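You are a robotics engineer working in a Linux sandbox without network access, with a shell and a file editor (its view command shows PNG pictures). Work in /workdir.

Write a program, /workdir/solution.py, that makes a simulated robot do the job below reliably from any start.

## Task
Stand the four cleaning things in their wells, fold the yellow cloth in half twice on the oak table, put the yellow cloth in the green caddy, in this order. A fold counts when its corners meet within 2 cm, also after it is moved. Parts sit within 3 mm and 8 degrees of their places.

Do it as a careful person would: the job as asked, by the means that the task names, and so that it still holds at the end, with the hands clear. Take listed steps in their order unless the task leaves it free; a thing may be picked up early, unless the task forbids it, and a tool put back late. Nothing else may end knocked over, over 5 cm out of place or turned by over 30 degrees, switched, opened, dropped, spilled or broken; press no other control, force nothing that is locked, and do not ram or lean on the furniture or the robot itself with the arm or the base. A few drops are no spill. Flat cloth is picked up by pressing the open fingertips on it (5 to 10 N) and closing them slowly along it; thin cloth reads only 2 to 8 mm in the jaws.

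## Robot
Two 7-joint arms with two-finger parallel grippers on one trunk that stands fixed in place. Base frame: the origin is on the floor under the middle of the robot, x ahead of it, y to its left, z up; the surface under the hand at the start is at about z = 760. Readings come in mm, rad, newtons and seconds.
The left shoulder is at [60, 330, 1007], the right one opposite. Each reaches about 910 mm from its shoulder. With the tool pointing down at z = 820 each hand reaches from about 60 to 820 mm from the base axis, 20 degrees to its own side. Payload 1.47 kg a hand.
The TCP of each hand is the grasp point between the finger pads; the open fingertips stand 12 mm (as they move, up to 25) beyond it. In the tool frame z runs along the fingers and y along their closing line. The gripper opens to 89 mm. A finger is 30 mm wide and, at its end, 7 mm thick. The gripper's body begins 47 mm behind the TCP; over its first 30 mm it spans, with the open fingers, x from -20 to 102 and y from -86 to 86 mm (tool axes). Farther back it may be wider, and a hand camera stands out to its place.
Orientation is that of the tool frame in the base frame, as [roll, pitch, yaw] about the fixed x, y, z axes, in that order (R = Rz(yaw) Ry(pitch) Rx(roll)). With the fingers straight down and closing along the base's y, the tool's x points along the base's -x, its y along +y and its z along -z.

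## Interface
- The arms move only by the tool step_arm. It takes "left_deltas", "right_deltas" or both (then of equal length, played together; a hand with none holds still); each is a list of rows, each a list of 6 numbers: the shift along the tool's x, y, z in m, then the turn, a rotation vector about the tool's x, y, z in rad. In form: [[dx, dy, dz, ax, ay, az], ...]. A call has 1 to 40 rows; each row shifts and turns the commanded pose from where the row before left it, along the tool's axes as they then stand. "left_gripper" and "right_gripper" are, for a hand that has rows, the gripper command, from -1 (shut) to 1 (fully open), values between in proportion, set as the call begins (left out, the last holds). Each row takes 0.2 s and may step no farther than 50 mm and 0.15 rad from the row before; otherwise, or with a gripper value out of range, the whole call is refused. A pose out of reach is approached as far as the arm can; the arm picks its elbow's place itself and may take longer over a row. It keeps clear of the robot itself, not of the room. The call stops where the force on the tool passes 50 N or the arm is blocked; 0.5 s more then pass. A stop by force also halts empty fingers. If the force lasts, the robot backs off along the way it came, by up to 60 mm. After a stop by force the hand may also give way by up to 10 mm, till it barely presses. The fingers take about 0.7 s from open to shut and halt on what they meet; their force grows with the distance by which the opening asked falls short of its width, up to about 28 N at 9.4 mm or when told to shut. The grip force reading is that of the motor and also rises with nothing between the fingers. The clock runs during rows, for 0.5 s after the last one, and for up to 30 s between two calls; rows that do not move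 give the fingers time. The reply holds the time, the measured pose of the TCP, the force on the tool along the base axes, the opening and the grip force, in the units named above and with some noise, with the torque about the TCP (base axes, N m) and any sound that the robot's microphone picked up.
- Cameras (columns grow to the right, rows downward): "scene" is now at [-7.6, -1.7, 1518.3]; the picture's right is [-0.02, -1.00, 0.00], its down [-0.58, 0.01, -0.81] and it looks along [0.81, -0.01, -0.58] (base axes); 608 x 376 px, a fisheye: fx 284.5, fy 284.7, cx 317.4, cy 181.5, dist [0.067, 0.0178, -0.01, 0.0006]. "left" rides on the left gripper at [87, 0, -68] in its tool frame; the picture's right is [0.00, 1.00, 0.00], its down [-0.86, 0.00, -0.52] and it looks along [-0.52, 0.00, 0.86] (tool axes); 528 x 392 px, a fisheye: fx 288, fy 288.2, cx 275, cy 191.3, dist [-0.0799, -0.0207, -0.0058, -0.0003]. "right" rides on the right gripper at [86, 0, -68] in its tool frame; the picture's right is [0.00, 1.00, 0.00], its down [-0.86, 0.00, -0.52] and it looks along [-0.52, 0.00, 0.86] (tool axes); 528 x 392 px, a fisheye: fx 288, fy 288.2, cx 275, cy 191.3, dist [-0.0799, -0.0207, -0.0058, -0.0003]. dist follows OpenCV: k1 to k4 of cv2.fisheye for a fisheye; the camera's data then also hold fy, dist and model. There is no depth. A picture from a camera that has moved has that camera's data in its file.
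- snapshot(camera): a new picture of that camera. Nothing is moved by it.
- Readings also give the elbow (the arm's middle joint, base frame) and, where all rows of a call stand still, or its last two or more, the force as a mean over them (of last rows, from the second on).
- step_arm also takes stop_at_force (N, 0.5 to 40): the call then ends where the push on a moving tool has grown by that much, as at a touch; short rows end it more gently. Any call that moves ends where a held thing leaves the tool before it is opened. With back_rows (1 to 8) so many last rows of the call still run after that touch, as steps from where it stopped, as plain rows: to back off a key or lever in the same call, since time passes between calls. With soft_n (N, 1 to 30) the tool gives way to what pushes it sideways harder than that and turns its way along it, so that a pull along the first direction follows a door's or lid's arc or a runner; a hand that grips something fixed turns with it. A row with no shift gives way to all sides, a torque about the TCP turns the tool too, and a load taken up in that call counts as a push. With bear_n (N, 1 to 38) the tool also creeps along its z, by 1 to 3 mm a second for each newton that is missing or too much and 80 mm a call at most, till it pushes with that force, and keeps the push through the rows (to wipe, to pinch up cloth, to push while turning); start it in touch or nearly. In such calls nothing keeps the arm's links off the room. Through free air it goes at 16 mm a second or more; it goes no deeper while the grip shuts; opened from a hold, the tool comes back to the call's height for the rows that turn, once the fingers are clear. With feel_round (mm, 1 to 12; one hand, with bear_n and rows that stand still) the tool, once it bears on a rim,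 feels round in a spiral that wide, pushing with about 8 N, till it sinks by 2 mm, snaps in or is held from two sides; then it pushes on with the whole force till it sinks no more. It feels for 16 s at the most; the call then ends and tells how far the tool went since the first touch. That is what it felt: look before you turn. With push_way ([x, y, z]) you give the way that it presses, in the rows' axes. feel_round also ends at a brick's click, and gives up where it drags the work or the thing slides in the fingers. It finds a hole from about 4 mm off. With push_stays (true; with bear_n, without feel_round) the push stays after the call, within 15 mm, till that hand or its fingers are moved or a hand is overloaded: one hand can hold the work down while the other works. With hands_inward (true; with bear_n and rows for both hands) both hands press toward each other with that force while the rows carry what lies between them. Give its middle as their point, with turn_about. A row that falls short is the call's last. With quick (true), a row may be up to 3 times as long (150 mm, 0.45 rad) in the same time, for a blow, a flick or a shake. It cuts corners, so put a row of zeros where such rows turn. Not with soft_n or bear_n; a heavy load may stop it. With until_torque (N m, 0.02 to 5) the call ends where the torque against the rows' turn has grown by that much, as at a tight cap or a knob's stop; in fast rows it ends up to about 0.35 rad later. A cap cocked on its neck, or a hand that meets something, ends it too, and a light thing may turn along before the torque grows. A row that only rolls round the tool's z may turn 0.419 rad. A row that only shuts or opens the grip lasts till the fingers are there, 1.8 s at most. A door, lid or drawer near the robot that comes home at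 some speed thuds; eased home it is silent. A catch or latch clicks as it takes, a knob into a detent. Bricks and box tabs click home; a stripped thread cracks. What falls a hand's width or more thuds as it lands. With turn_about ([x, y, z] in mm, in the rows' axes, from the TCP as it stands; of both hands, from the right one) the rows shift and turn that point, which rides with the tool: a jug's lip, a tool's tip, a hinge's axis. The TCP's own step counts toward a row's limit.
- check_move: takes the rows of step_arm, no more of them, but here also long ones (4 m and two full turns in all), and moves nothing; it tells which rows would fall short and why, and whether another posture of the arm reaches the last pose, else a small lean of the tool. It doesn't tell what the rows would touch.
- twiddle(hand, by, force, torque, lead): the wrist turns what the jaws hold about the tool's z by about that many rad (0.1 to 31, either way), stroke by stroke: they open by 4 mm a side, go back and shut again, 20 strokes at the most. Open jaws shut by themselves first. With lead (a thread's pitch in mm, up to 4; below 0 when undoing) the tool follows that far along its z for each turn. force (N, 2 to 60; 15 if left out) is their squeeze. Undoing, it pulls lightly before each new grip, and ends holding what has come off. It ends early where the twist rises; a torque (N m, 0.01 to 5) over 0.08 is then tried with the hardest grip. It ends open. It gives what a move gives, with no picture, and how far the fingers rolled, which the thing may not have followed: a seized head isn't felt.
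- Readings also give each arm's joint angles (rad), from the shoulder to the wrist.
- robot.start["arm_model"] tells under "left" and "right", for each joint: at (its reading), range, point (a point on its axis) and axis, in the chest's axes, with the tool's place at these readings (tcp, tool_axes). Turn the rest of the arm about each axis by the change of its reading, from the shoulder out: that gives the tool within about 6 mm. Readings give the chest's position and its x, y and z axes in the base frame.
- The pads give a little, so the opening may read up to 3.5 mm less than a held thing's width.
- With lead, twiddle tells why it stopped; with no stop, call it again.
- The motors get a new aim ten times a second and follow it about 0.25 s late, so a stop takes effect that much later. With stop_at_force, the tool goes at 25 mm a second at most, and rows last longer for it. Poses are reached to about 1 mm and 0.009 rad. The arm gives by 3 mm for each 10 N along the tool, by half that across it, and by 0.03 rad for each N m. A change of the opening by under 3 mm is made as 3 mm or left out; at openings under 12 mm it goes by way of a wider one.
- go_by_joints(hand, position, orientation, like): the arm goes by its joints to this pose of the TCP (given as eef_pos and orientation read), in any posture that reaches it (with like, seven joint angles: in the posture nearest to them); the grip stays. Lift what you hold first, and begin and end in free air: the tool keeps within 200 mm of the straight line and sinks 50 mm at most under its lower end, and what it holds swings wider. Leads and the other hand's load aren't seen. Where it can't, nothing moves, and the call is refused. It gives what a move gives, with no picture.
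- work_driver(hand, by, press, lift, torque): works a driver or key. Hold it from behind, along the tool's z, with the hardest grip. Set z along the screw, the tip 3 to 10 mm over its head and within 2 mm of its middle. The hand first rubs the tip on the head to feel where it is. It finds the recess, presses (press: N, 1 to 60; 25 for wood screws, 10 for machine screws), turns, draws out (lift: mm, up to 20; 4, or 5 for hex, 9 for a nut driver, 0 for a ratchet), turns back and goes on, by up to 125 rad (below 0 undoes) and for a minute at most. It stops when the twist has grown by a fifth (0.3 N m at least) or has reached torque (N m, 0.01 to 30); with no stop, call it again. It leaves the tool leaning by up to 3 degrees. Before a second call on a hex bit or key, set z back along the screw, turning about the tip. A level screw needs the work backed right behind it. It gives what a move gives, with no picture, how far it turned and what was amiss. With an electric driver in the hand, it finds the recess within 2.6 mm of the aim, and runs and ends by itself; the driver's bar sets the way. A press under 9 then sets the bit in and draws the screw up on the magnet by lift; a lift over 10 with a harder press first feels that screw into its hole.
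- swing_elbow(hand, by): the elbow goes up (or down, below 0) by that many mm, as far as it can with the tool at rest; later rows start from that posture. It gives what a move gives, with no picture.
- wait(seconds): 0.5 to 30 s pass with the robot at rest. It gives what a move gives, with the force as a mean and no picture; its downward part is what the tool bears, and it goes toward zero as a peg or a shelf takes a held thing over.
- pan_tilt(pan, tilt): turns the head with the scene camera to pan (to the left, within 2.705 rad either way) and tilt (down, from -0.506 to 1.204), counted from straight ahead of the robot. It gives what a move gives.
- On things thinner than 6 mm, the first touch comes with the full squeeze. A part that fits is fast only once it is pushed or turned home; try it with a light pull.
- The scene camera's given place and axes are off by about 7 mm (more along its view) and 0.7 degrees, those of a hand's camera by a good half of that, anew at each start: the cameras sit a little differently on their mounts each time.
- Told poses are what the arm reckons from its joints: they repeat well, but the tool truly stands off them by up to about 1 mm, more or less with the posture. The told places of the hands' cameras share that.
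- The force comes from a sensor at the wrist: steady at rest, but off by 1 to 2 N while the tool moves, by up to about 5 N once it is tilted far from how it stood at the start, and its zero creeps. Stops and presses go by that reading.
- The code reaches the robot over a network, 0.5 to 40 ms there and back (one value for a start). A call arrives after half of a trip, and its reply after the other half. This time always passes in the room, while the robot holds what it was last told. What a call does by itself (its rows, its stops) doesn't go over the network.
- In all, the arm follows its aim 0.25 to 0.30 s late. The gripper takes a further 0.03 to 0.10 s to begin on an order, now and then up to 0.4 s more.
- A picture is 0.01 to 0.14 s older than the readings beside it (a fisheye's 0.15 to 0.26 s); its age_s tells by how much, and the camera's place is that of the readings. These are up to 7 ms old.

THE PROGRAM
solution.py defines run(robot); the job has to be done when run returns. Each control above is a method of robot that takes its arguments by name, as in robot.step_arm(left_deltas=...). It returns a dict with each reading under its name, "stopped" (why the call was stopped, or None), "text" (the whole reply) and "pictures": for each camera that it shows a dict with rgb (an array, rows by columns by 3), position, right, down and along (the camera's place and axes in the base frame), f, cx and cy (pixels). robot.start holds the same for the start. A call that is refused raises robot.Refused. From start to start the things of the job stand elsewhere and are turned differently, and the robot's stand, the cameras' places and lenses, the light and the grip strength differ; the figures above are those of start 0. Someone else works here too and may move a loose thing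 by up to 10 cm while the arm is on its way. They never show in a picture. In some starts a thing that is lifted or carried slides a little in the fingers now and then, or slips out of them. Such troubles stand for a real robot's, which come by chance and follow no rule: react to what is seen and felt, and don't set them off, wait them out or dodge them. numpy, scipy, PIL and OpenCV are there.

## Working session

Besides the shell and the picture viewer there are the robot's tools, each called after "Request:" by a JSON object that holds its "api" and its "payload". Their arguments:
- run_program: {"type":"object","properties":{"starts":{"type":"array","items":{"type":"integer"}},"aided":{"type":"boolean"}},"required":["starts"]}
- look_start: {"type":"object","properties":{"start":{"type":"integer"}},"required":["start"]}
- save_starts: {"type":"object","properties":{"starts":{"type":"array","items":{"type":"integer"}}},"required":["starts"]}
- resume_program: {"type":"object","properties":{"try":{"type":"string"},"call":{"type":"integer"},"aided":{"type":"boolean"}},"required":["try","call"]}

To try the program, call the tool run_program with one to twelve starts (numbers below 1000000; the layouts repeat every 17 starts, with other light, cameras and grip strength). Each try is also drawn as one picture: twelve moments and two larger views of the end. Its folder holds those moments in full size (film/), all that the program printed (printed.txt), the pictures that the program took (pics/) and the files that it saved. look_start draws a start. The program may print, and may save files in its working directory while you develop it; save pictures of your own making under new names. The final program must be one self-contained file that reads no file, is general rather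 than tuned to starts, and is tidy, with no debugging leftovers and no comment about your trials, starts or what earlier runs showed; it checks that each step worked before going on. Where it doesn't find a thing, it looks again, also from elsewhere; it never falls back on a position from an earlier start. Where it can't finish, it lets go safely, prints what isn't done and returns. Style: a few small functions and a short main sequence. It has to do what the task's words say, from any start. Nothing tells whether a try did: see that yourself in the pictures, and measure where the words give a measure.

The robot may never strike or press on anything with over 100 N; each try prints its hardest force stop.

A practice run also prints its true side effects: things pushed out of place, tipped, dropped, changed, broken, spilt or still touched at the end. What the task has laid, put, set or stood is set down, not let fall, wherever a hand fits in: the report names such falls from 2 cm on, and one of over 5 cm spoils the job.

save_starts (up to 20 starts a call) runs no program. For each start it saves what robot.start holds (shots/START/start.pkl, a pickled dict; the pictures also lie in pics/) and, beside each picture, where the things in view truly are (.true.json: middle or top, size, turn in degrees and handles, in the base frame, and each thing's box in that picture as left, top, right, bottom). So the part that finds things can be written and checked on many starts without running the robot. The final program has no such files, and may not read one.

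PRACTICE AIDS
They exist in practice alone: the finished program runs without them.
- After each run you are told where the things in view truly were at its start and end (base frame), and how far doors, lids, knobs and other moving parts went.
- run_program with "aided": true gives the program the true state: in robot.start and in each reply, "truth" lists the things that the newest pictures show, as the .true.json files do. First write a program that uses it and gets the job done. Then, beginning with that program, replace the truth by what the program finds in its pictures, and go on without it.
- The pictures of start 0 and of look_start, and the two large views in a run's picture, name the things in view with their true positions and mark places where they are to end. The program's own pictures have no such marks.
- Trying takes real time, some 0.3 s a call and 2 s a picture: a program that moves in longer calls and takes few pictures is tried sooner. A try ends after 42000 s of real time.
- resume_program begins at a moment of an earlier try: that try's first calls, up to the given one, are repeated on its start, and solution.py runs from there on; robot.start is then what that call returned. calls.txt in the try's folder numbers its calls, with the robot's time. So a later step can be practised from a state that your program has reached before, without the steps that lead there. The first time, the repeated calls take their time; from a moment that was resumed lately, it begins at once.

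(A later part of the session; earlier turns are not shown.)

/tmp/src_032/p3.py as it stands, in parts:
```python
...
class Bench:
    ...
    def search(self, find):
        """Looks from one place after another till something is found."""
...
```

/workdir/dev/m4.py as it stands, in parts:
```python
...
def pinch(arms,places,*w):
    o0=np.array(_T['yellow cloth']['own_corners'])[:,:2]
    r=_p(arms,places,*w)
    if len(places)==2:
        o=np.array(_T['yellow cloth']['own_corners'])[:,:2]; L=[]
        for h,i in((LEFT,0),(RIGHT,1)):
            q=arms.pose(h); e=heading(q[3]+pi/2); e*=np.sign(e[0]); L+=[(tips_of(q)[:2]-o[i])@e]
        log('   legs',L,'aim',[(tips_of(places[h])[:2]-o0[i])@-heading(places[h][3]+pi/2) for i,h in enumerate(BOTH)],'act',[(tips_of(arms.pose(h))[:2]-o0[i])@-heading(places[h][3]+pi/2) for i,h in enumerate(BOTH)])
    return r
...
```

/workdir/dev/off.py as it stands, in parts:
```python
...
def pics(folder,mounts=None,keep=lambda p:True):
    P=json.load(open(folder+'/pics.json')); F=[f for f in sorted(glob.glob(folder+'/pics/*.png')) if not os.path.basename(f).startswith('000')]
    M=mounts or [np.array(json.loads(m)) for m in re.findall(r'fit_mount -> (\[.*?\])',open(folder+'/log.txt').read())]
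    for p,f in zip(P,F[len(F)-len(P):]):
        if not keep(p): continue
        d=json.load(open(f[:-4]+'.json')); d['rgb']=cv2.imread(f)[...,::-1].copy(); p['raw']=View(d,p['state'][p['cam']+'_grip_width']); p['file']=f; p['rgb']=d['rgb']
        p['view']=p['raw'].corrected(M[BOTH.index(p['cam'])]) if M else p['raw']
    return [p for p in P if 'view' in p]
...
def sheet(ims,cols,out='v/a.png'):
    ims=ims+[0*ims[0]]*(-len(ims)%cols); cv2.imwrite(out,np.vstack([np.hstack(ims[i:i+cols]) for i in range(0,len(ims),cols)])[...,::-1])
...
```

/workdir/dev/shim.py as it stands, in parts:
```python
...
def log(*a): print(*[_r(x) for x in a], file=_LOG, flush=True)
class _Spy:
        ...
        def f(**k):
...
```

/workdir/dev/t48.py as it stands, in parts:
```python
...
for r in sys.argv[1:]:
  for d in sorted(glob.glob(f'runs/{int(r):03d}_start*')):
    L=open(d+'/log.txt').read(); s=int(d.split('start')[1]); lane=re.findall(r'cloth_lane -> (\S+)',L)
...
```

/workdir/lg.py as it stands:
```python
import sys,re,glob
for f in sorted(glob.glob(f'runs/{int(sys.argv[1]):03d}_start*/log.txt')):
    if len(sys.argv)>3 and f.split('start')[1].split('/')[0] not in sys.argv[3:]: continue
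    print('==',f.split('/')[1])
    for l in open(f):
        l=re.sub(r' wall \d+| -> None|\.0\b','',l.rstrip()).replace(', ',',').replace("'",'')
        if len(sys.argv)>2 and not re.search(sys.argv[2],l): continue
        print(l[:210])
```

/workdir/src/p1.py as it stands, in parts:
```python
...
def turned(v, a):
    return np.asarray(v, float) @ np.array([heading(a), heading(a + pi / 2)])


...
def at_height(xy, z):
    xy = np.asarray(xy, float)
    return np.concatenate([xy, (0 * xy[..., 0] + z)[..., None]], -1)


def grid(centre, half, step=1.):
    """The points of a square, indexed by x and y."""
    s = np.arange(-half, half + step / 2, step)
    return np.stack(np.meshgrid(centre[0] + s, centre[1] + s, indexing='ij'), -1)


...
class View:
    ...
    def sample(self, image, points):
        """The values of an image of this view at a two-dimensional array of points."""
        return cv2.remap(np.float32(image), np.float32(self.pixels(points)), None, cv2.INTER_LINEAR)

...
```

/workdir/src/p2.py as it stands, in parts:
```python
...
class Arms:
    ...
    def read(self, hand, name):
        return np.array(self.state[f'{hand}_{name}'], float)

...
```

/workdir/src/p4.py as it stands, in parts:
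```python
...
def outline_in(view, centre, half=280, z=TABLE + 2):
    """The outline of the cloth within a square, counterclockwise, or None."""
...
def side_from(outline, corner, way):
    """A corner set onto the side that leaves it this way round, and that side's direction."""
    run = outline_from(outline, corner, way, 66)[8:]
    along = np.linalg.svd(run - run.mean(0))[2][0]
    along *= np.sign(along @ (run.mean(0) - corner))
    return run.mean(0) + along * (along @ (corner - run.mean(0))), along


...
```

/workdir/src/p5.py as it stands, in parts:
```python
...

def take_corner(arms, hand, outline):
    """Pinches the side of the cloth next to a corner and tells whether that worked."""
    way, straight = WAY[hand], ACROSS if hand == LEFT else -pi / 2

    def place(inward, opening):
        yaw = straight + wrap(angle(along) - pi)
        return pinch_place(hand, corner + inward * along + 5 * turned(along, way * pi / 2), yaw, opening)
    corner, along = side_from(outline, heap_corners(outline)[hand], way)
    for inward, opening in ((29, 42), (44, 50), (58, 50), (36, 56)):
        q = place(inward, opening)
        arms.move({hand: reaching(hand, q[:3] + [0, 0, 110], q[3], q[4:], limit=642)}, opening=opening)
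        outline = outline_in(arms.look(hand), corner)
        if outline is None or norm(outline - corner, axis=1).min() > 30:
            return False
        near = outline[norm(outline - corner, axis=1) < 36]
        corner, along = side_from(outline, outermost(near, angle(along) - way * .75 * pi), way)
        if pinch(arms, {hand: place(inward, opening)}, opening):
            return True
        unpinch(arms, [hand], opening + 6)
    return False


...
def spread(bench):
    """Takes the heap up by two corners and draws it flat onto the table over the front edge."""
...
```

```bash
cd /workdir; python lg.py 057 'spread|pinch|legs|draw_taut|flatten|covered|fetch' 107 112 | cut -c1-210; cat dev/raw.py; cat dev/off.py
```

```text
== 057_start107
fetch_heap -> . T [[581,-36,768],[516,-81,761],[515,-222,761],[649,-79,762]] gaps [81,141,79,196] max 197 0.25 c 117 t 181.4
covered_hem c 117 t 181.4
covered_hem c 117 t 181.4
covered_hem c 117 t 181.4
covered_hem c 117 t 181.4
pinch -> True T [[586,-40,761],[516,-81,761],[515,-223,761],[642,-85,761]] gaps [72,142,81,188] max 196 0.25 w 2.4 0 c 128 t 201.7
pinch -> True T [[586,-43,761],[516,-81,761],[516,-205,761],[620,-97,765]] gaps [64,124,80,150] max 176 0.25 w 2.4 2.4 c 138 t 218.3
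draw_taut -> 267.5 T [[456,-38,805],[439,-302,801],[447,-341,1029],[458,-80,1022]] gaps [221,231,265,261] max 377 0.13 w 2.4 2.4 c 144 t 225.6
spread T [[392,-27,761],[375,-317,762],[638,-346,761],[616,-95,761]] gaps [234,265,290,252] max 403 0.93 c 152 t 238.6
pinch -> True T [[419,-30,761],[404,-321,762],[630,-346,761],[609,-86,762]] gaps [198,227,291,261] max 380 0.78 w 4.4 4.1 c 163 t 258.4
   legs [117.4,115.2] aim [145.3,144.4] act [144.6,144.4]
pinch_middles -> True T [[419,-30,761],[404,-321,762],[630,-346,761],[609,-86,762]] gaps [198,227,291,261] max 380 0.78 c 167 t 260.5
draw_taut -> 281.5 T [[548,-54,802],[544,-342,803],[549,-353,807],[547,-93,826]] gaps [46,13,288,261] max 299 0.07 w 4.4 4.1 c 173 t 266.1
== 057_start112
fetch_heap -> . T [[580,-130,769],[535,-189,761],[580,-310,761],[661,-107,761]] gaps [85,129,75,219] max 219 0.27 c 131 t 205.4
covered_hem c 131 t 205.4
covered_hem c 131 t 205.4
covered_hem c 131 t 205.4
covered_hem c 131 t 205.4
pinch -> True T [[581,-129,773],[535,-189,761],[580,-311,761],[644,-108,761]] gaps [67,130,77,213] max 213 0.26 w 2.8 0 c 142 t 223.6
pinch -> True T [[583,-131,772],[535,-189,761],[575,-296,761],[638,-117,767]] gaps [57,114,76,190] max 190 0.26 w 2.8 2.4 c 151 t 238.9
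draw_taut -> 274.5 T [[499,-61,790],[482,-320,801],[498,-348,1030],[500,-56,1029]] gaps [239,231,260,292] max 374 0.07 w 2.8 2.4 c 158 t 246.9
spread T [[419,-51,760],[420,-342,761],[654,-350,761],[710,-62,761]] gaps [291,234,291,293] max 403 0.93 c 166 t 260.2
pinch -> True T [[446,-55,761],[452,-344,762],[645,-357,761],[682,-62,761]] gaps [236,193,289,297] max 364 0.76 w 3.6 4.4 c 175 t 279.6
   legs [118.2,113.8] aim [144.2,146.2] act [145.1,145.7]
pinch_middles -> True T [[446,-55,761],[452,-344,762],[645,-357,761],[682,-62,761]] gaps [236,193,289,297] max 364 0.76 c 179 t 281.7
draw_taut -> 281.5 T [[600,-60,799],[582,-340,808],[592,-361,819],[607,-66,803]] gaps [10,26,281,296] max 302 0.08 w 3.6 4.4 c 185 t 288.4
exec(open('/workdir/dev/off.py').read())
# raw.py run regex cols scale starts...
ims=[]; z=float(sys.argv[4])
for d in sorted(glob.glob(f'runs/{int(sys.argv[1]):03d}_start*')):
    if sys.argv[5:] and d.split('start')[1] not in sys.argv[5:]: continue
    for p in later(d):
        if not re.search(sys.argv[2],' '.join(p['where'])+' '+p['cam']): continue
        im=p['rgb']*(150/max(30,np.percentile(p['rgb'][...,0],70))); im=cv2.resize(np.uint8(np.clip(im,0,255)),None,fx=z,fy=z,interpolation=cv2.INTER_AREA)
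        cv2.putText(im,f"{d.split('start')[1]} c{p['call']} {p['cam'][0]}",(3,14),0,.5,(255,255,255)); ims.append(im)
sheet(ims,int(sys.argv[3]))
import sys,glob,json,re,os; sys.path.insert(0,'/workdir')
exec(''.join(open(f).read() for f in sorted(glob.glob('/workdir/src/p?.py'))))
R=lambda x:None if x is None else np.round(x,1).tolist()
def pics(folder,mounts=None,keep=lambda p:True):
    P=json.load(open(folder+'/pics.json')); F=[f for f in sorted(glob.glob(folder+'/pics/*.png')) if not os.path.basename(f).startswith('000')]
    M=mounts or [np.array(json.loads(m)) for m in re.findall(r'fit_mount -> (\[.*?\])',open(folder+'/log.txt').read())]
    for p,f in zip(P,F[len(F)-len(P):]):
        if not keep(p): continue
        d=json.load(open(f[:-4]+'.json')); d['rgb']=cv2.imread(f)[...,::-1].copy(); p['raw']=View(d,p['state'][p['cam']+'_grip_width']); p['file']=f; p['rgb']=d['rgb']
        p['view']=p['raw'].corrected(M[BOTH.index(p['cam'])]) if M else p['raw']
    return [p for p in P if 'view' in p]
def crop(p,centre,r=110,z=2,pts=(),gain=1.6,text=''):
    im=cv2.resize(np.uint8(np.clip(p['rgb']*gain,0,255)),None,fx=z,fy=z,interpolation=cv2.INTER_CUBIC)
    for Q in pts:
        for q in p['view'].pixels(Q): cv2.circle(im,tuple((q*z+(z-1)/2+.5).astype(int)),0,(0,255,255),-1)
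    u=np.clip(p['view'].pixels(np.array(centre,float)),0,[527,391]); u=(u*z).astype(int); im=cv2.copyMakeBorder(im,r*z,r*z,r*z,r*z,0)[u[1]:u[1]+2*r*z,u[0]:u[0]+2*r*z].copy()
    cv2.putText(im,text,(3,14),0,.5,(255,255,0)); return im
def sheet(ims,cols,out='v/a.png'):
    ims=ims+[0*ims[0]]*(-len(ims)%cols); cv2.imwrite(out,np.vstack([np.hstack(ims[i:i+cols]) for i in range(0,len(ims),cols)])[...,::-1])
def nearest_item(p):
    q=np.array(p['state']['left_eef_pos']); return min(ITEMS,key=lambda i:norm(np.array(p['truth'][i.name]['centre'])[:2]-q[:2]))
def later(d): return [p for p in pics(d) if 'survey' not in p['where']]
```

```bash
cd /workdir; cat > dev/st.py <<'E'
exec(open('/workdir/dev/off.py').read())
# st.py run regex cols half starts...: rectified top views around the cloth
ims=[]; H=int(sys.argv[4])
for d in sorted(glob.glob(f'runs/{int(sys.argv[1]):03d}_start*')):
    if sys.argv[5:] and d.split('start')[1] not in sys.argv[5:]: continue
    for p in pics(d,keep=lambda p:re.search(sys.argv[2],' '.join(p['where'])+' '+p['cam'])):
        c=p['truth']['yellow cloth']; v=p['view']; m=np.array(c['centre'][:2]); xy=grid(m,H)
        im=v.sample(v.rgb,at_height(xy,763)); im=np.uint8(np.clip(im*170/max(30,np.percentile(im[...,0],70)),0,255))[::-1,::-1].copy()
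        for i,o in enumerate(c['own_corners']): cv2.circle(im,tuple(([H,H]-(np.array(o[:2])-m))[::-1].astype(int)),3,[(255,0,0),(255,0,255),(0,255,255),(0,0,255)][i],1)
        cv2.putText(im,f"{d.split('start')[1]} c{p['call']}",(3,14),0,.5,(255,255,255)); ims.append(im)
sheet(ims,int(sys.argv[3]))
E
python dev/st.py 57 '(fetch_heap overlook|pinch_middles overlook|fold_again turn_to_edge overlook|put_in_caddy turn_to_edge overlook)' 4 190 107 112
```

```text
(no output)
```

View /workdir/v/a.png

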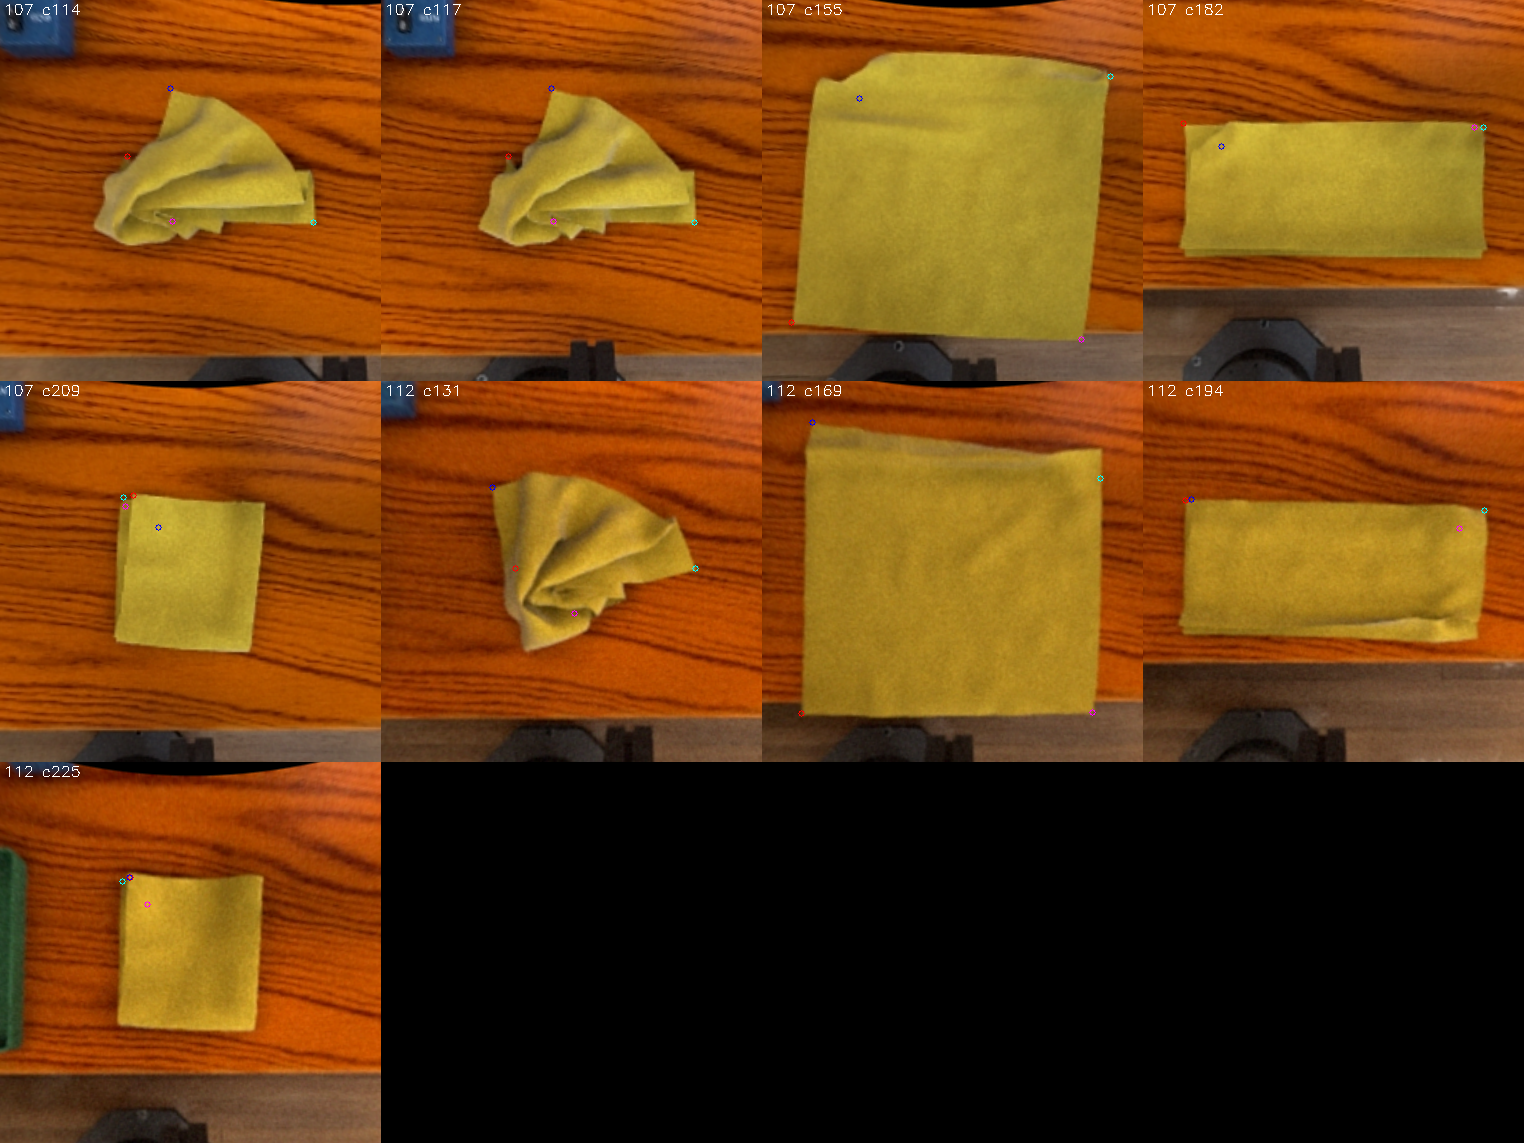

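```bash
cd /workdir; python dev/offs.py 43 50 51 55 2>&1 | cut -c1-160
```

```text
start legs(L,R)    w       | f1: 3-0    2-1  | fold2 rel 1: 2 / 3 / 0   | stack edge rel 1 (same frame) w | final rel 1  max
 51 1x[117.9, 116.0] 4.3 4.3 |   3  -8    4  -8|   8   4    3  10    6   6|   7   4    2  11    5   7|4.3|   7   1    2   2    7  -3 max 9
 52 1x[116.6, 115.7] 4.1 4.4 |   3  -4    5  -7|   7   6    3  13    2  11|   7   5    3  12    2  11|4.4|  10   0    8   4    7   3 max 10
 54 1x[116.9, 115.8] 3.9 3.1 |   1  -2    0  -4|   3   2    2   6    0   5|   4   2    2   7   -1   7|4.4|   3  -1    2   0   -1  -2 max 6
 57 1x[117.3, 116.3] 4.1 4.1 |  -3  -9    5  -7|   6   6   10   4   11   3|   6   6    9   5   10   4|4.3|   5   3    8  -1    8  -4 max 11
 58 1x[115.8, 117.2] 4.0 3.2 |   3  -4    5  -8|   5   7    1  10   -1   9|   5   7    1  11   -1  10|4.4|   5   3   -0   6   -4   3 max 10
 60 1x[121.2, 117.2] 5.6 3.3 |  11  -8    1  -5|
 61 0x                       |
 62 1x[116.7, 113.8] 4.0 3.2 |   2  -4    5  -7|   5   7    0  11   -1   8|   5   6   -1  10   -2   9|4.4|   9   3    4   4    1   3 max 11
 63 1x[116.3, 114.6] 3.5 3.8 |   1  -5    7  -8|   7   7    3  12    3   9|   7   6    3  12    3  10|4.5|   2   9   -2   7   -2   0 max 11
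 64 1x[118.9, 111.8] 4.4 3.6 |   3  -6   11  -2|   2  11   -3  19   -3  15|   3  11   -3  16   -3  10|3.6 4.0 3.6
 65 1x[116.6, 114.7] 4.5 3.2 |  -1  -6    2  -7|   5   4    9   3    7   2|   5   3    9   5    7   6|4.5|  -2   5   -0   5   -5   4 max 11
 66 1x[118.5, 113.0] 4.0 3.3 |   3  -4    3  -9|   8   4   -1  10   -1   6|   8   3   -0  10   -1   6|4.3|   6   4   -5   5   -4  -2 max 13
 69 1x[116.0, 115.1] 3.6 3.6 |   3  -5    5  -6|   4   5    4   3    4   1|   5   5    4   3    3   2|4.4|   9   5    8   4    6   3 max 11
 70 1x[117.7, 115.1] 4.1 4.1 |  -1  -7    4  -9|   7   5   10   2    8   3|   7   5    9   3    8   4|4.4|  11   9    6  12    8   9 max 15
 72 1x[118.4, 114.9] 4.3 3.3 |   1  -5    5 -10|   8   5    8   6    6   5|   9   6    8   6    5   7|4.3|   8  13   10  10   15   6 max 17
 73 1x[115.9, 115.1] 3.6 3.9 |   4  -4    6  -9|   9   6   11   0   11  -4|   8   6   10   0   10  -4|4.5|  10  10    5  11    5  10 max 14
 76 1x[116.1, 116.0] 4.0 3.6 |   3  -3    7  -8|   7   8    6   1    4  -4|   7   7    5   1    3  -4|4.3|  10   7    2   6    3   4 max 12
 77 1x[117.6, 115.6] 3.8 3.1 | -14 -24    1  -7|   6   3   -4 -18   -2  -3|   5   3   -5 -17   -3  -3|4.5|   9   5    9  -3   12  -5 max 13
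 78 1x[117.2, 116.3] 4.1 3.2 |   2  -7    5  -7|   6   6    4  -1    6  -1|   6   5    4  -1    5  -2|4.3|  11   8    5   8    2   8 max 15
 79 5x[114.2, 140.7] 4.0 3.3 |
 80 5x[144.8, 114.1] 4.1 3.1 |
 81 4x[119.0, 115.5] 4.0 2.8 |   4  -8  -12 -11|  11  -7   12 -19   14 -22|  10  -1   10 -10   12 -11|4.0 4.3|   0  13  -11  15  -12  16 max 22
 82 1x[116.5, 116.1] 4.4 4.0 |   4  -7    6  -7|   6   7    8   3    9   1|   6   8    9   6    7   7|4.0 4.4|  11   6    9   8    8   8 max 13
 84 0x                       |
 86 2x[117.4, 116.5] 4.0 4.0 |   1  -1    5  -6|   4   7    2   5    0   2|   4   6    2   5   -0   3|4.4|  12   5   14   2   12  -2 max 14
 87 2x[116.8, 115.5] 4.0 3.2 |   2  -3    3  -5|   4   4    6  -3    5  -4|   4   3    6  -2    4  -3|4.4|   7   7    0  10    2  10 max 13
 89 2x[116.7, 114.0] 3.1 4.1 |  -4  -6    7  -7|   7   7    3   4    0   7|   6   7    1   5   -3   9|4.4|   8   6    6   2   10   3 max 12
 91 2x[116.3, 115.6] 4.1 4.1 |  -3  -9    4  -7|   6   5    1   4    2   4|   6   4   -0   5    1   6|4.3|   8   8    7   5    8   4 max 12
 92 2x[116.8, 117.1] 3.7 4.1 |   2  -2    4  -5|   3   4    6   2    4   2|   3   4    6   4    4   4|4.4|   9   9    7  10    7   9 max 13
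 93 2x[117.5, 115.4] 4.0 4.0 |   3  -3    2  -6|   6   2    8  -1    7  -3|   3   2    7   1    6   0|4.5|   3  10   -4  11   -1  10 max 12
 94 0x                       |
 95 2x[117.2, 116.2] 3.6 4.0 |   2  -5    7  -7|   6   7    3   4    3   0|   6   8    2   4    2   1|4.4|   8   7    7   5    6   3 max 11
 96 2x[115.8, 114.8] 4.0 3.2 |   2  -4    3  -8|   6   2    8  -2    7  -3|   6   2    8  -2    6  -3|4.4|   4  10   -0  12    1   9 max 13
 97 5x[115.6, 116.1] 3.6 4.4 |   6  -8    5  -9|   8   5    8   5    8   1|   8   4    7   7    7   3|4.4|  13   5   12   5    9  10 max 15
 98 2x[117.7, 115.1] 4.1 4.1 |   2  -4    4  -6|   5   5    8  -2    6  -3|   5   5    8  -1    6  -3|4.4|   4  10   -2  13   -1  12 max 14
 99 4x[117.9, 114.4] 3.5 4.0 |   3  -4    2  -5|   2   4   -3  -2   -2  -3|   2   4   -3  -0   -3  -1|4.4|   9   2    2  -1    3  -3 max 11
103 1x[117.3, 115.1] 4.5 3.1 |   3  -3    9  -9|   7  10    6   6    3   4|   7  10    6   6    2   5|4.5|  14   7   13   5   15   0 max 17
104 1x[118.9, 115.4] 3.6 3.2 |   3  -3    5  -6|   5   7    8   4    6   2|   5   8    9   6    5   6|4.0 4.4|  10   4   11   7    9   6 max 14
107 0x                       |
109 1x[117.3, 113.8] 3.5 3.5 |   3  -2    6  -5|   5   7    4   4    1   2|   4   6    4   5   -0   5|4.5|  10   4   10   5    1   4 max 13
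110 1x[116.2, 116.4] 3.6 3.3 |   3  -4    5  -8|   6   7   -1   7   -7  -2|   5   7   -2   7   -7   1|4.5|  11   4   13  -2   13  -8 max 16
111 0x                       |
112 0x                       |
113 5x[119.0, 114.2] 3.5 2.3 |   2  -2    2  -4|   3   3    1   4    0   1|   3   4    1   4   -1   4|4.3|   3   5    7   3    7   3 max 12
114 5x[97.7, 115.3]  3.5 4.0 |
115 0x                       |
116 1x[117.1, 115.1] 4.0 3.1 |   2  -2    5  -8|   6   6    8   3    7   0|   6   6    8   3    7   1|4.4|   9   2    5   6    6   4 max 9
118 1x[116.5, 114.9] 3.6 3.2 |   4  -2    5  -6|   4   6    3  10    0   7|   5   7    3  11   -0   8|4.4|  14   2   17  -1    9  -1 max 18
```

```bash
cd /workdir; cat > dev/sp.py <<'E'
exec(open('/workdir/dev/off.py').read())
# sp.py runs: far part of the spread cloth
ims=[]
for r in sys.argv[1:]:
  for d in sorted(glob.glob(f'runs/{int(r):03d}_start*')):
    for p in pics(d,keep=lambda p:re.search('pinch_middles overlook',' '.join(p['where'])))[:1]:
        c=p['truth']['yellow cloth']; v=p['view']; o=np.array(c['own_corners']); m=o[:2,:2].mean(0)+[225,0]; xy=grid(m,180)[100:-100]
        im=v.sample(v.rgb,at_height(xy,763)); im=np.uint8(np.clip(im*170/max(30,np.percentile(im[...,0],70)),0,255))[::-1,::-1].copy()
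        for i in (2,3): cv2.circle(im,tuple(([80,180]-(o[i,:2]-m))[::-1].astype(int)),3,[(255,0,0),(255,0,255),(0,255,255),(0,0,255)][i],1)
        n=int(d.split('start')[1]); cv2.putText(im,f"{r}/{n} L{n%17}",(3,154),0,.5,(255,255,255)); ims.append(im)
sheet(ims,4)
E
python dev/sp.py 55 57; grep -h "^spread" runs/04[3]_*/log.txt runs/05[0157]_*/log.txt | wc -l; for d in runs/043_* runs/05[0157]_*; do n=${d##*start}; python - $d $n <<'E'
import sys,re,json,numpy as np
L=open(sys.argv[1]+'/log.txt').read(); n=int(sys.argv[2])
m=re.search(r'^spread.*? T (\[\[.*?\]\])',L,re.M); t=re.search(r'^draw_taut -> (\S+) T (\[\[.*?\]\]).* w (\S+) (\S+)',L,re.M); lane=re.search(r'cloth_lane -> (\S+)',L)
if m:
    o=np.array(json.loads(m[1]),float)[:,:2]; l=o[0]-o[1]; l/=np.linalg.norm(l); a=np.array([l[1],-l[0]]); h=np.array(json.loads(t[2])); s=float(t[1]); y=float(lane[1])
    print(n,'L%d'%(n%17),'c3 %4.0f %4.0f'%((o[3]-o[0])@a,(o[3]-o[0])@l),'c2 %4.0f %4.0f'%((o[2]-o[1])@a,(o[2]-o[1])@l),'span',s,'out L %3.0f R %3.0f'%(h[3,1]-y-s/2,y-s/2-h[2,1]),'z',h[3,2],h[2,2],'w',t[3],t[4],'pinches',len(re.findall(r'^pinch ->',L.split('draw_taut')[0],re.M)))
E
done | sort -t L -k2 -n
```

```text
51
51 L0 c3  294  -14 c2  287   -6 span 281.5 out L   7 R   4 z 1029 1032 w 3.2 2.9 pinches 2
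103 L1 c3  293  -12 c2  230   -6 span 281.5 out L   5 R   3 z 1029 1031 w 2.5 2.5 pinches 2
52 L1 c3  291  -10 c2  235   -2 span 281.5 out L   6 R   5 z 1031 1031 w 2.2 2.2 pinches 2
69 L1 c3  284  -24 c2  236   -8 span 288.5 out L   3 R   2 z 1030 1031 w 2.5 2.5 pinches 2
86 L1 c3  296  -12 c2  235   -1 span 281.5 out L   5 R   3 z 1030 1033 w 2.9 2.9 pinches 2
104 L2 c3  291  -14 c2  243   -8 span 274.5 out L  15 R   6 z 1028 1030 w 2.8 2.8 pinches 2
121 L2 c3  293  -12 c2  239   -7 span 274.5 out L  16 R   6 z 1028 1033 w 2.9 2.9 pinches 2
70 L2 c3  282  -28 c2  234   -9 span 274.5 out L  19 R   2 z 1028 1031 w 2.4 2.4 pinches 2
87 L2 c3  283  -12 c2  238   -6 span 281.5 out L  14 R   1 z 1027 1032 w 2.4 2.4 pinches 2
54 L3 c3  294   -4 c2  235   -1 span 288.5 out L   6 R  -0 z 1030 1031 w 2.3 2.9 pinches 2
72 L4 c3  291  -11 c2  234   -5 span 274.5 out L  11 R   4 z 1028 1029 w 2.3 2.3 pinches 2
89 L4 c3  256  -36 c2  233   -5 span 253.5 out L   9 R   3 z 1033 1030 w 3.7 2.7 pinches 2
107 L5 c3  228  -55 c2  264  -14 span 267.5 out L  -8 R   1 z 1022 1029 w 2.4 2.4 pinches 2
73 L5 c3  208  -40 c2  235    5 span 253.5 out L   8 R   1 z 1014 1029 w 2.4 2.7 pinches 2
57 L6 c3  265  -25 c2  234   -6 span 281.5 out L   9 R   3 z 1028 1030 w 2.7 2.4 pinches 2
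91 L6 c3  264  -30 c2  235   -3 span 281.5 out L   7 R   4 z 1029 1029 w 2.4 2.4 pinches 2
109 L7 c3  288  -11 c2  236   -1 span 281.5 out L   8 R   1 z 1029 1031 w 2.6 2.6 pinches 2
58 L7 c3  290  -12 c2  234   -8 span 274.5 out L  16 R   3 z 1029 1029 w 2.4 2.4 pinches 2
92 L7 c3  293  -12 c2  233   -4 span 281.5 out L  10 R   1 z 1029 1030 w 2.2 2.2 pinches 2
110 L8 c3  292   -9 c2  288   -4 span 281.5 out L  14 R  -1 z 1028 1031 w 2.4 2.4 pinches 2
76 L8 c3  295  -13 c2  233   -7 span 281.5 out L   9 R   2 z 1030 1029 w 2.5 2.5 pinches 2
93 L8 c3  291   -6 c2  281  -10 span 288.5 out L   4 R   1 z 1029 1030 w 2.4 2.4 pinches 2
111 L9 c3  240  -35 c2  239   -5 span 267.5 out L  18 R   2 z 1029 1030 w 2.4 2.4 pinches 2
60 L9 c3  270   17 c2  235   -2 span 267.5 out L  12 R   2 z 1030 1030 w 3.6 2.3 pinches 2
77 L9 c3  238  -51 c2  246   -9 span 274.5 out L -11 R   1 z 998 1029 w 1.8 2.8 pinches 2
94 L9 c3  227  -28 c2  234  -10 span 274.5 out L -12 R   2 z 999 1029 w 1.6 2.9 pinches 2
112 L10 c3  291  -12 c2  234   -9 span 274.5 out L  13 R   5 z 1029 1030 w 2.8 2.4 pinches 2
78 L10 c3  285  -20 c2  239   -7 span 274.5 out L  14 R   6 z 1031 1028 w 2.4 2.4 pinches 2
95 L10 c3  283  -16 c2  233   -9 span 274.5 out L  15 R   4 z 1028 1029 w 2.3 2.3 pinches 2
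113 L11 c3  294  -10 c2  240   -6 span 288.5 out L   6 R   3 z 1028 1031 w 3.1 2.7 pinches 2
62 L11 c3  285  -12 c2  238   -8 span 274.5 out L  20 R   3 z 1029 1030 w 2.4 2.8 pinches 2
79 L11 c3  292  -10 c2  235   -4 span 281.5 out L   6 R   4 z 1030 1029 w 2.3 2.3 pinches 2
96 L11 c3  291  -10 c2  236   -1 span 281.5 out L   6 R   4 z 1031 1030 w 2.3 2.3 pinches 2
114 L12 c3  279  -19 c2  252   -8 span 281.5 out L  12 R   3 z 1028 1032 w 2.4 2.9 pinches 2
114 L12 c3  292  -15 c2  234   -5 span 281.5 out L  13 R   0 z 1029 1029 w 2.4 2.4 pinches 2
63 L12 c3  292  -13 c2  236   -2 span 274.5 out L  15 R   4 z 1029 1030 w 2.4 2.4 pinches 2
80 L12 c3  293  -13 c2  235   -3 span 274.5 out L  17 R   4 z 1028 1031 w 2.4 2.4 pinches 2
97 L12 c3  284  -15 c2  235   -6 span 281.5 out L  12 R   2 z 1029 1031 w 2.3 2.9 pinches 2
115 L13 c3  292  -11 c2  236   -4 span 288.5 out L   4 R   1 z 1030 1029 w 2.9 2.4 pinches 2
132 L13 c3  293  -11 c2  238    0 span 281.5 out L   5 R   2 z 1030 1030 w 2.3 2.3 pinches 2
64 L13 c3  294  -15 c2  245    1 span 281.5 out L   6 R   3 z 1030 1029 w 2.9 2.5 pinches 2
81 L13 c3  292   -9 c2  243   -2 span 281.5 out L   8 R   3 z 1029 1029 w 2.5 2.8 pinches 2
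98 L13 c3  280  -19 c2  231   -8 span 288.5 out L   4 R   2 z 1031 1028 w 2.7 2.4 pinches 2
116 L14 c3  293  -12 c2  233   -1 span 274.5 out L  12 R   4 z 1031 1029 w 2.3 2.7 pinches 2
116 L14 c3  295  -12 c2  254   -5 span 281.5 out L   7 R   5 z 1029 1032 w 2.3 2.7 pinches 2
133 L14 c3  284  -18 c2  233  -10 span 281.5 out L  12 R   2 z 1029 1029 w 2.4 2.4 pinches 2
65 L14 c3  274  -23 c2  242   -6 span 281.5 out L   9 R   4 z 1030 1031 w 3.2 2.8 pinches 2
82 L14 c3  290  -20 c2  288   -3 span 281.5 out L   6 R   4 z 1030 1031 w 2.3 2.3 pinches 2
99 L14 c3  285  -19 c2  241   -6 span 281.5 out L  12 R   1 z 1030 1030 w 2.4 2.4 pinches 2
66 L15 c3  293  -14 c2  232   -5 span 274.5 out L  15 R   5 z 1028 1030 w 2.3 2.3 pinches 2
118 L16 c3  280   -9 c2  243   -5 span 288.5 out L   3 R   3 z 1030 1032 w 2.8 2.8 pinches 2
```

View /workdir/v/a.png

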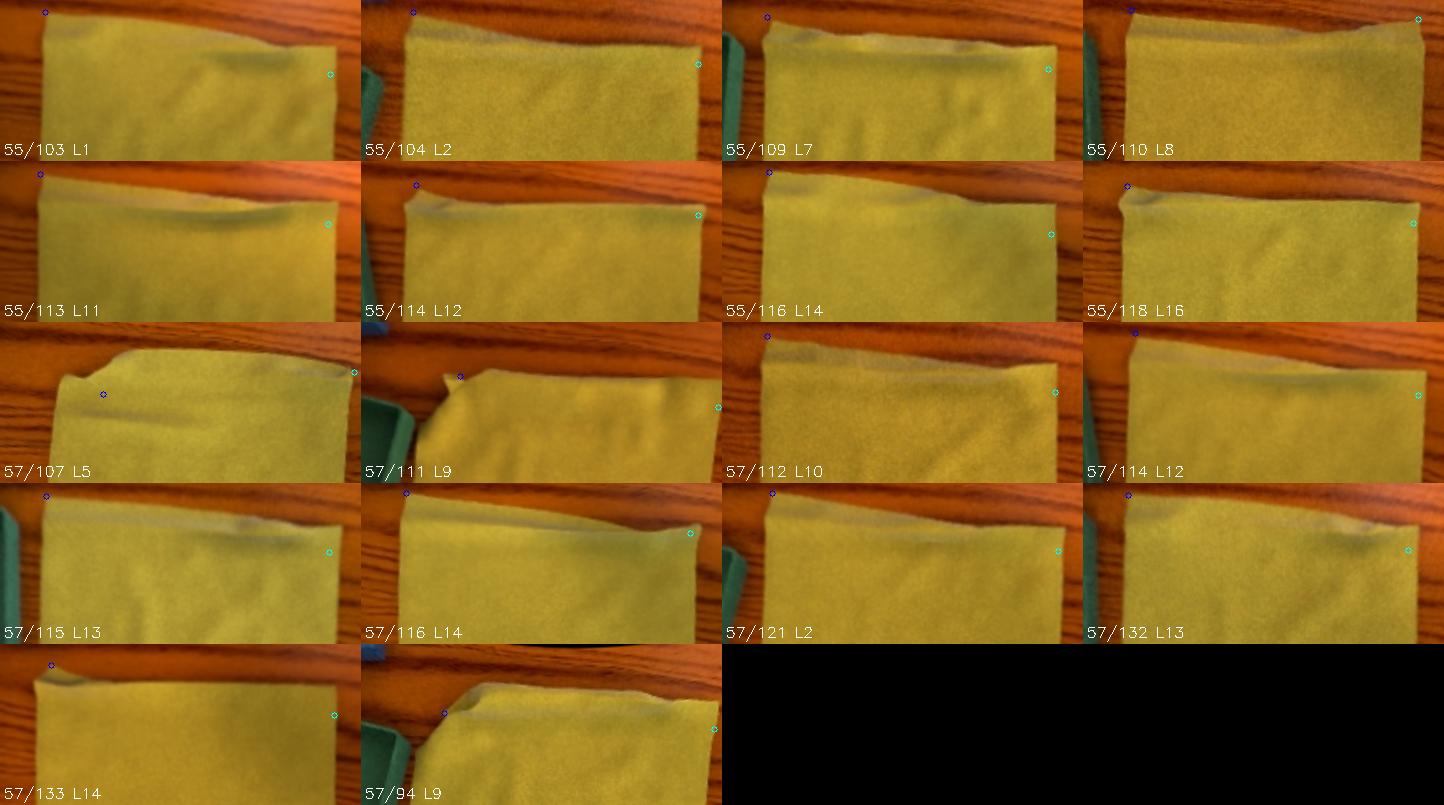

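```bash
cd /workdir
cat > dev/t50.py <<'E'
import sys,re,json,glob,numpy as np
for r in sys.argv[1:]:
  for d in sorted(glob.glob(f'runs/{int(r):03d}_start*')):
    L=open(d+'/log.txt').read(); n=int(d.split('start')[1])
    t=re.findall(r'^draw_taut -> (\S+) T (\[\[.*?\]\]).* w (\S+) (\S+)',L,re.M); f=re.search(r'^fold_once T (\[\[.*?\]\])',L,re.M)
    if len(t)<2 or not f: continue
    y=float(re.search(r'cloth_lane -> (\S+)',L)[1]); h=np.array(json.loads(t[1][1]),float); s=float(t[1][0]); o=np.array(json.loads(f[1]))
    e=335+50*round((h[:,0].mean()-170-335)/50); ref=np.array([[e+170,y+s/2,760],[e+170,y-s/2,760]])[[0,1,1,0]]
    F=lambda v:'%4.0f%4.0f%3.0f'%tuple(v)
    print('%3d L%-2d'%(n,n%17),s,t[1][2],t[1][3],'|'.join(F(h[i]-ref[i]) for i in (0,3,1,2)),' laid x',(o[[0,3,1,2],0]-e).tolist())
E
python dev/t50.py 50 55 57; cat dev/res.py dev/mkres.py mkr.sh v.sh
```

```text
_RES={249.1: {'mounts': [[2.76, 1.43, -5.78, 0.92, -0.49, -0.2], [-2.26, 1.48, -4.86, 0.11, 0.35, 2.07]], 'lane': -330.3, 'edge': 433.5, 'caddy': ([569.0, -22.0], -1.413716694115407), 'cloth': [570.0, -322.0]}}
def _bench(robot):
    r=_RES[min(_RES,key=lambda t:abs(t-robot.start['t']))]; b=Bench(Arms(robot)); b.arms.mounts=dict(zip(BOTH,map(np.array,r['mounts'])))
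    b.lane,b.edge,b.cloth,b.caddy=r['lane'],r['edge'],np.array(r['cloth']),Caddy(np.array(r['caddy'][0]),r['caddy'][1]); b.bare=np.arange(-700,100,2.)
    log('fit_mount ->',r['mounts'][0]); log('fit_mount ->',r['mounts'][1]); log('cloth_lane ->',b.lane); return b
import sys,re,json,glob
# table of bench states for resumes, keyed by robot time
T={}
for a in sys.argv[1:]:
    d,c=a.split(':'); L=open(f'runs/{d}/log.txt').read()
    t=float([l.split()[1] for l in open(f'runs/{d}/calls.txt') if l.split()[0]==c][0])
    M=[json.loads(m) for m in re.findall(r'fit_mount -> (\[.*?\])',L)]; lane=float(re.search(r'cloth_lane -> (\S+)',L)[1])
    exec(open('dev/off.py').read()); P=pics('runs/'+d); V=[p['view'] for p in P[:8]]
    tr=[p for p in P if p['call']<=int(c)+4][-1]['truth']; cd=tr['green caddy']
    T[t]=dict(mounts=M,lane=lane,edge=float(front_edge(V)),caddy=(cd['centre'][:2],float(np.radians(cd['yaw']))),cloth=tr['yellow cloth']['centre'][:2])
open('dev/res.py','w').write(f'''_RES={T!r}
def _bench(robot):
    r=_RES[min(_RES,key=lambda t:abs(t-robot.start['t']))]; b=Bench(Arms(robot)); b.arms.mounts=dict(zip(BOTH,map(np.array,r['mounts'])))
    b.lane,b.edge,b.cloth,b.caddy=r['lane'],r['edge'],np.array(r['cloth']),Caddy(np.array(r['caddy'][0]),r['caddy'][1]); b.bare=np.arange(-700,100,2.)
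    log('fit_mount ->',r['mounts'][0]); log('fit_mount ->',r['mounts'][1]); log('cloth_lane ->',b.lane); return b
''')
print(T)
#!/bin/bash
# usage: mkr.sh main 'extra code' : build for a resume
cd /workdir; cat src/p?.py dev/shim.py dev/m4.py dev/res.py dev/$1.py > solution.py; echo "$2" >> solution.py
python -c "import ast;ast.parse(open('solution.py').read())" && wc -l solution.py
#!/bin/bash
# v.sh RUN [cols] [scale]: log and pictures of a resumed run
cd /workdir; date; python lg.py $1 | cut -c1-190 | tail -n +5; python dev/rr.py ${3:-0.9} $1 && python - <<F
import cv2,numpy as np
im=cv2.imread('/workdir/v/a.png'); h=im.shape[0]; n=im.shape[1]//h; c=${2:-4}; T=[im[:,i*h:(i+1)*h] for i in range(n)]; T+=[0*T[0]]*(-n%c)
cv2.imwrite('/workdir/v/a.png',np.vstack([np.hstack(T[i:i+c]) for i in range(0,len(T),c)]))
F
```

```bash
cd /workdir; grep -E "^(draw_taut|fold_once)" runs/057_start112/log.txt | cut -c1-150; sed -i 's/\^fold_once T/^fold_once.*? T/' dev/t50.py; python dev/t50.py 50 55 57
```

```text
draw_taut -> 274.5 T [[499, -61, 790], [482, -320, 801], [498, -348, 1030], [500, -56, 1029]] gaps [239, 231, 260, 292] max 374 0.07 w 2.8 2.4 c 158 t
draw_taut -> 281.5 T [[600, -60, 799], [582, -340, 808], [592, -361, 819], [607, -66, 803]] gaps [10, 26, 281, 296] max 302 0.08 w 3.6 4.4 c 185 t 288
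fold_once -> None T [[592, -63, 761], [564, -337, 761], [582, -362, 761], [593, -69, 763]] gaps [6, 31, 275, 293] max 299 0.47 c 191 t 297.2
 69 L1  281.5 3.6 3.6   -1  10 40|   8   5 43| -15   5 44|  -2  -4 47  laid x [159, 162, 156, 161]
 70 L2  281.5 4.1 4.1   -5   9 41|   7   2 46|  -9   4 42|  -3  -6 44  laid x [162, 161, 156, 160]
 72 L4  281.5 4.3 3.3    1   9 40|   5   4 43|  -7   5 44|  -4  -7 46  laid x [162, 163, 158, 163]
 73 L5  281.5 3.6 3.9    0  10 43|   2   5 45| -10   8 43|  -6  -3 45  laid x [158, 162, 154, 160]
 76 L8  274.5 4.0 3.6    1  10 41|   2   8 43| -12  -2 44|  -8 -13 45  laid x [158, 161, 153, 160]
 77 L9  281.5 3.8 3.1   -7  10 41|  21 -12 57| -10   2 42|  -7  -5 46  laid x [159, 145, 154, 155]
 78 L10 281.5 4.1 3.2   -3   7 40|   4   0 43|  -9   3 43|  -6  -6 44  laid x [160, 162, 155, 160]
 81 L13 281.5 4.0 2.8   -3   5 40|   1  -2 42| -13   2 42|  -7 -12 58  laid x [158, 162, 155, 143]
 82 L14 281.5 4.4 4.0    0   7 41|   4  -1 43| -12   3 43|  -1  -6 42  laid x [160, 164, 154, 160]
103 L1  281.5 4.5 3.1   -3   6 40|   0   2 42| -10   3 43|  -6 -10 44  laid x [161, 164, 153, 162]
104 L2  274.5 3.6 3.2   -7  10 43|   0   8 46|  -9  -0 43|   6  -8 43  laid x [161, 164, 155, 160]
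109 L7  274.5 3.5 3.5   -1  10 40|   2   8 42| -11  -0 44|  -5 -10 46  laid x [160, 163, 154, 160]
110 L8  281.5 3.6 3.3   -1   8 40|   2   5 42| -12   5 42|  -1  -5 41  laid x [159, 162, 155, 160]
113 L11 281.5 3.5 2.3   -5  12 40|   0   8 41| -15   2 42|  -6  -4 45  laid x [160, 162, 156, 158]
116 L14 281.5 4.0 3.1    0   6 41|   3   4 45|  -9   4 43|  -2  -5 44  laid x [163, 165, 157, 162]
118 L16 281.5 3.6 3.2    0   8 41|   2   4 43| -14   4 44|  -3  -4 47  laid x [158, 162, 155, 160]
107 L5  281.5 4.4 4.1   -7  11 42|  -8 -28 66| -11   5 43|  -6  -6 47  laid x [160, 137, 156, 156]
111 L9  281.5 4.0 4.0   -7   7 39|  15  -7 50| -13   1 41| -10  -4 46  laid x [159, 149, 155, 159]
112 L10 281.5 3.6 4.4   -5   5 39|   2  -1 43| -23   7 48| -13 -14 59  laid x [157, 158, 129, 147]
114 L12 274.5 3.3 3.5   -6  15 41|   7  10 45|  -9   3 41|  -3  -6 44  laid x [160, 160, 156, 159]
115 L13 281.5 3.6 4.1    1   9 41|   6   4 44| -10   5 43|  -4  -6 46  laid x [163, 165, 157, 161]
116 L14 281.5 3.6 3.1   -1   7 40|   5   3 42|  -7   3 43|   5  -6 43  laid x [162, 165, 157, 162]
121 L2  281.5 3.6 4.0   -3   7 43|   1   4 45| -11   5 43|  -4  -5 46  laid x [160, 162, 155, 159]
132 L13 281.5 3.6 3.6    4   7 40|   6   2 43|  -7   3 43|  -5  -6 45  laid x [163, 165, 157, 165]
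133 L14 281.5 4.0 4.0    0   7 41|   7   2 43| -12   3 42|  -8  -6 46  laid x [161, 164, 156, 162]
 94 L9  281.5 4.0 3.2   -5   8 40|  23  -2 55| -12   2 43|  -5  -7 45  laid x [160, 161, 155, 160]
```

```bash
cd /workdir; cat > dev/t51.py <<'E'
exec(open('/workdir/dev/off.py').read())
ims=[]; seen=set()
for r in sys.argv[1:]:
  for d in sorted(glob.glob(f'runs/{int(r):03d}_start*')):
    n=int(d.split('start')[1])
    if n%17 in seen: continue
    for p in pics(d,keep=lambda p:p['where'][-1]=='take_corner' and p['cam']=='left')[:1]:
        seen.add(n%17)
        c=p['truth']['yellow cloth']; v=p['view']; o=np.array(c['own_corners']); m=o[3,:2]-[40,25]; xy=grid(m,75,.5)
        im=v.sample(v.rgb,at_height(xy,763)); im=np.uint8(np.clip(im*170/max(30,np.percentile(im[...,0],70)),0,255))[::-1,::-1].copy()
        px=lambda q:tuple(((150-2*(q-m))[::-1]).astype(int))
        ol=outline_in(v,o[3,:2]); near=ol[norm(ol-o[3,:2],axis=1).argmin()]; corner,along=side_from(ol,near,1); s=turned(along,pi/2)
        for a in (8,50):
            cv2.polylines(im,[np.int32([px(corner+(a+k*np.sign(a-29))*along+b*s) for k,b in ((0,-10),(0,20),(7,20),(7,-10))])],True,(0,0,255))
        cv2.putText(im,f"{n} L{n%17}",(3,14),0,.5,(255,255,255)); ims.append(im)
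sheet(ims,5)
E
python dev/t51.py 57 55
```

```text
(no output)
```

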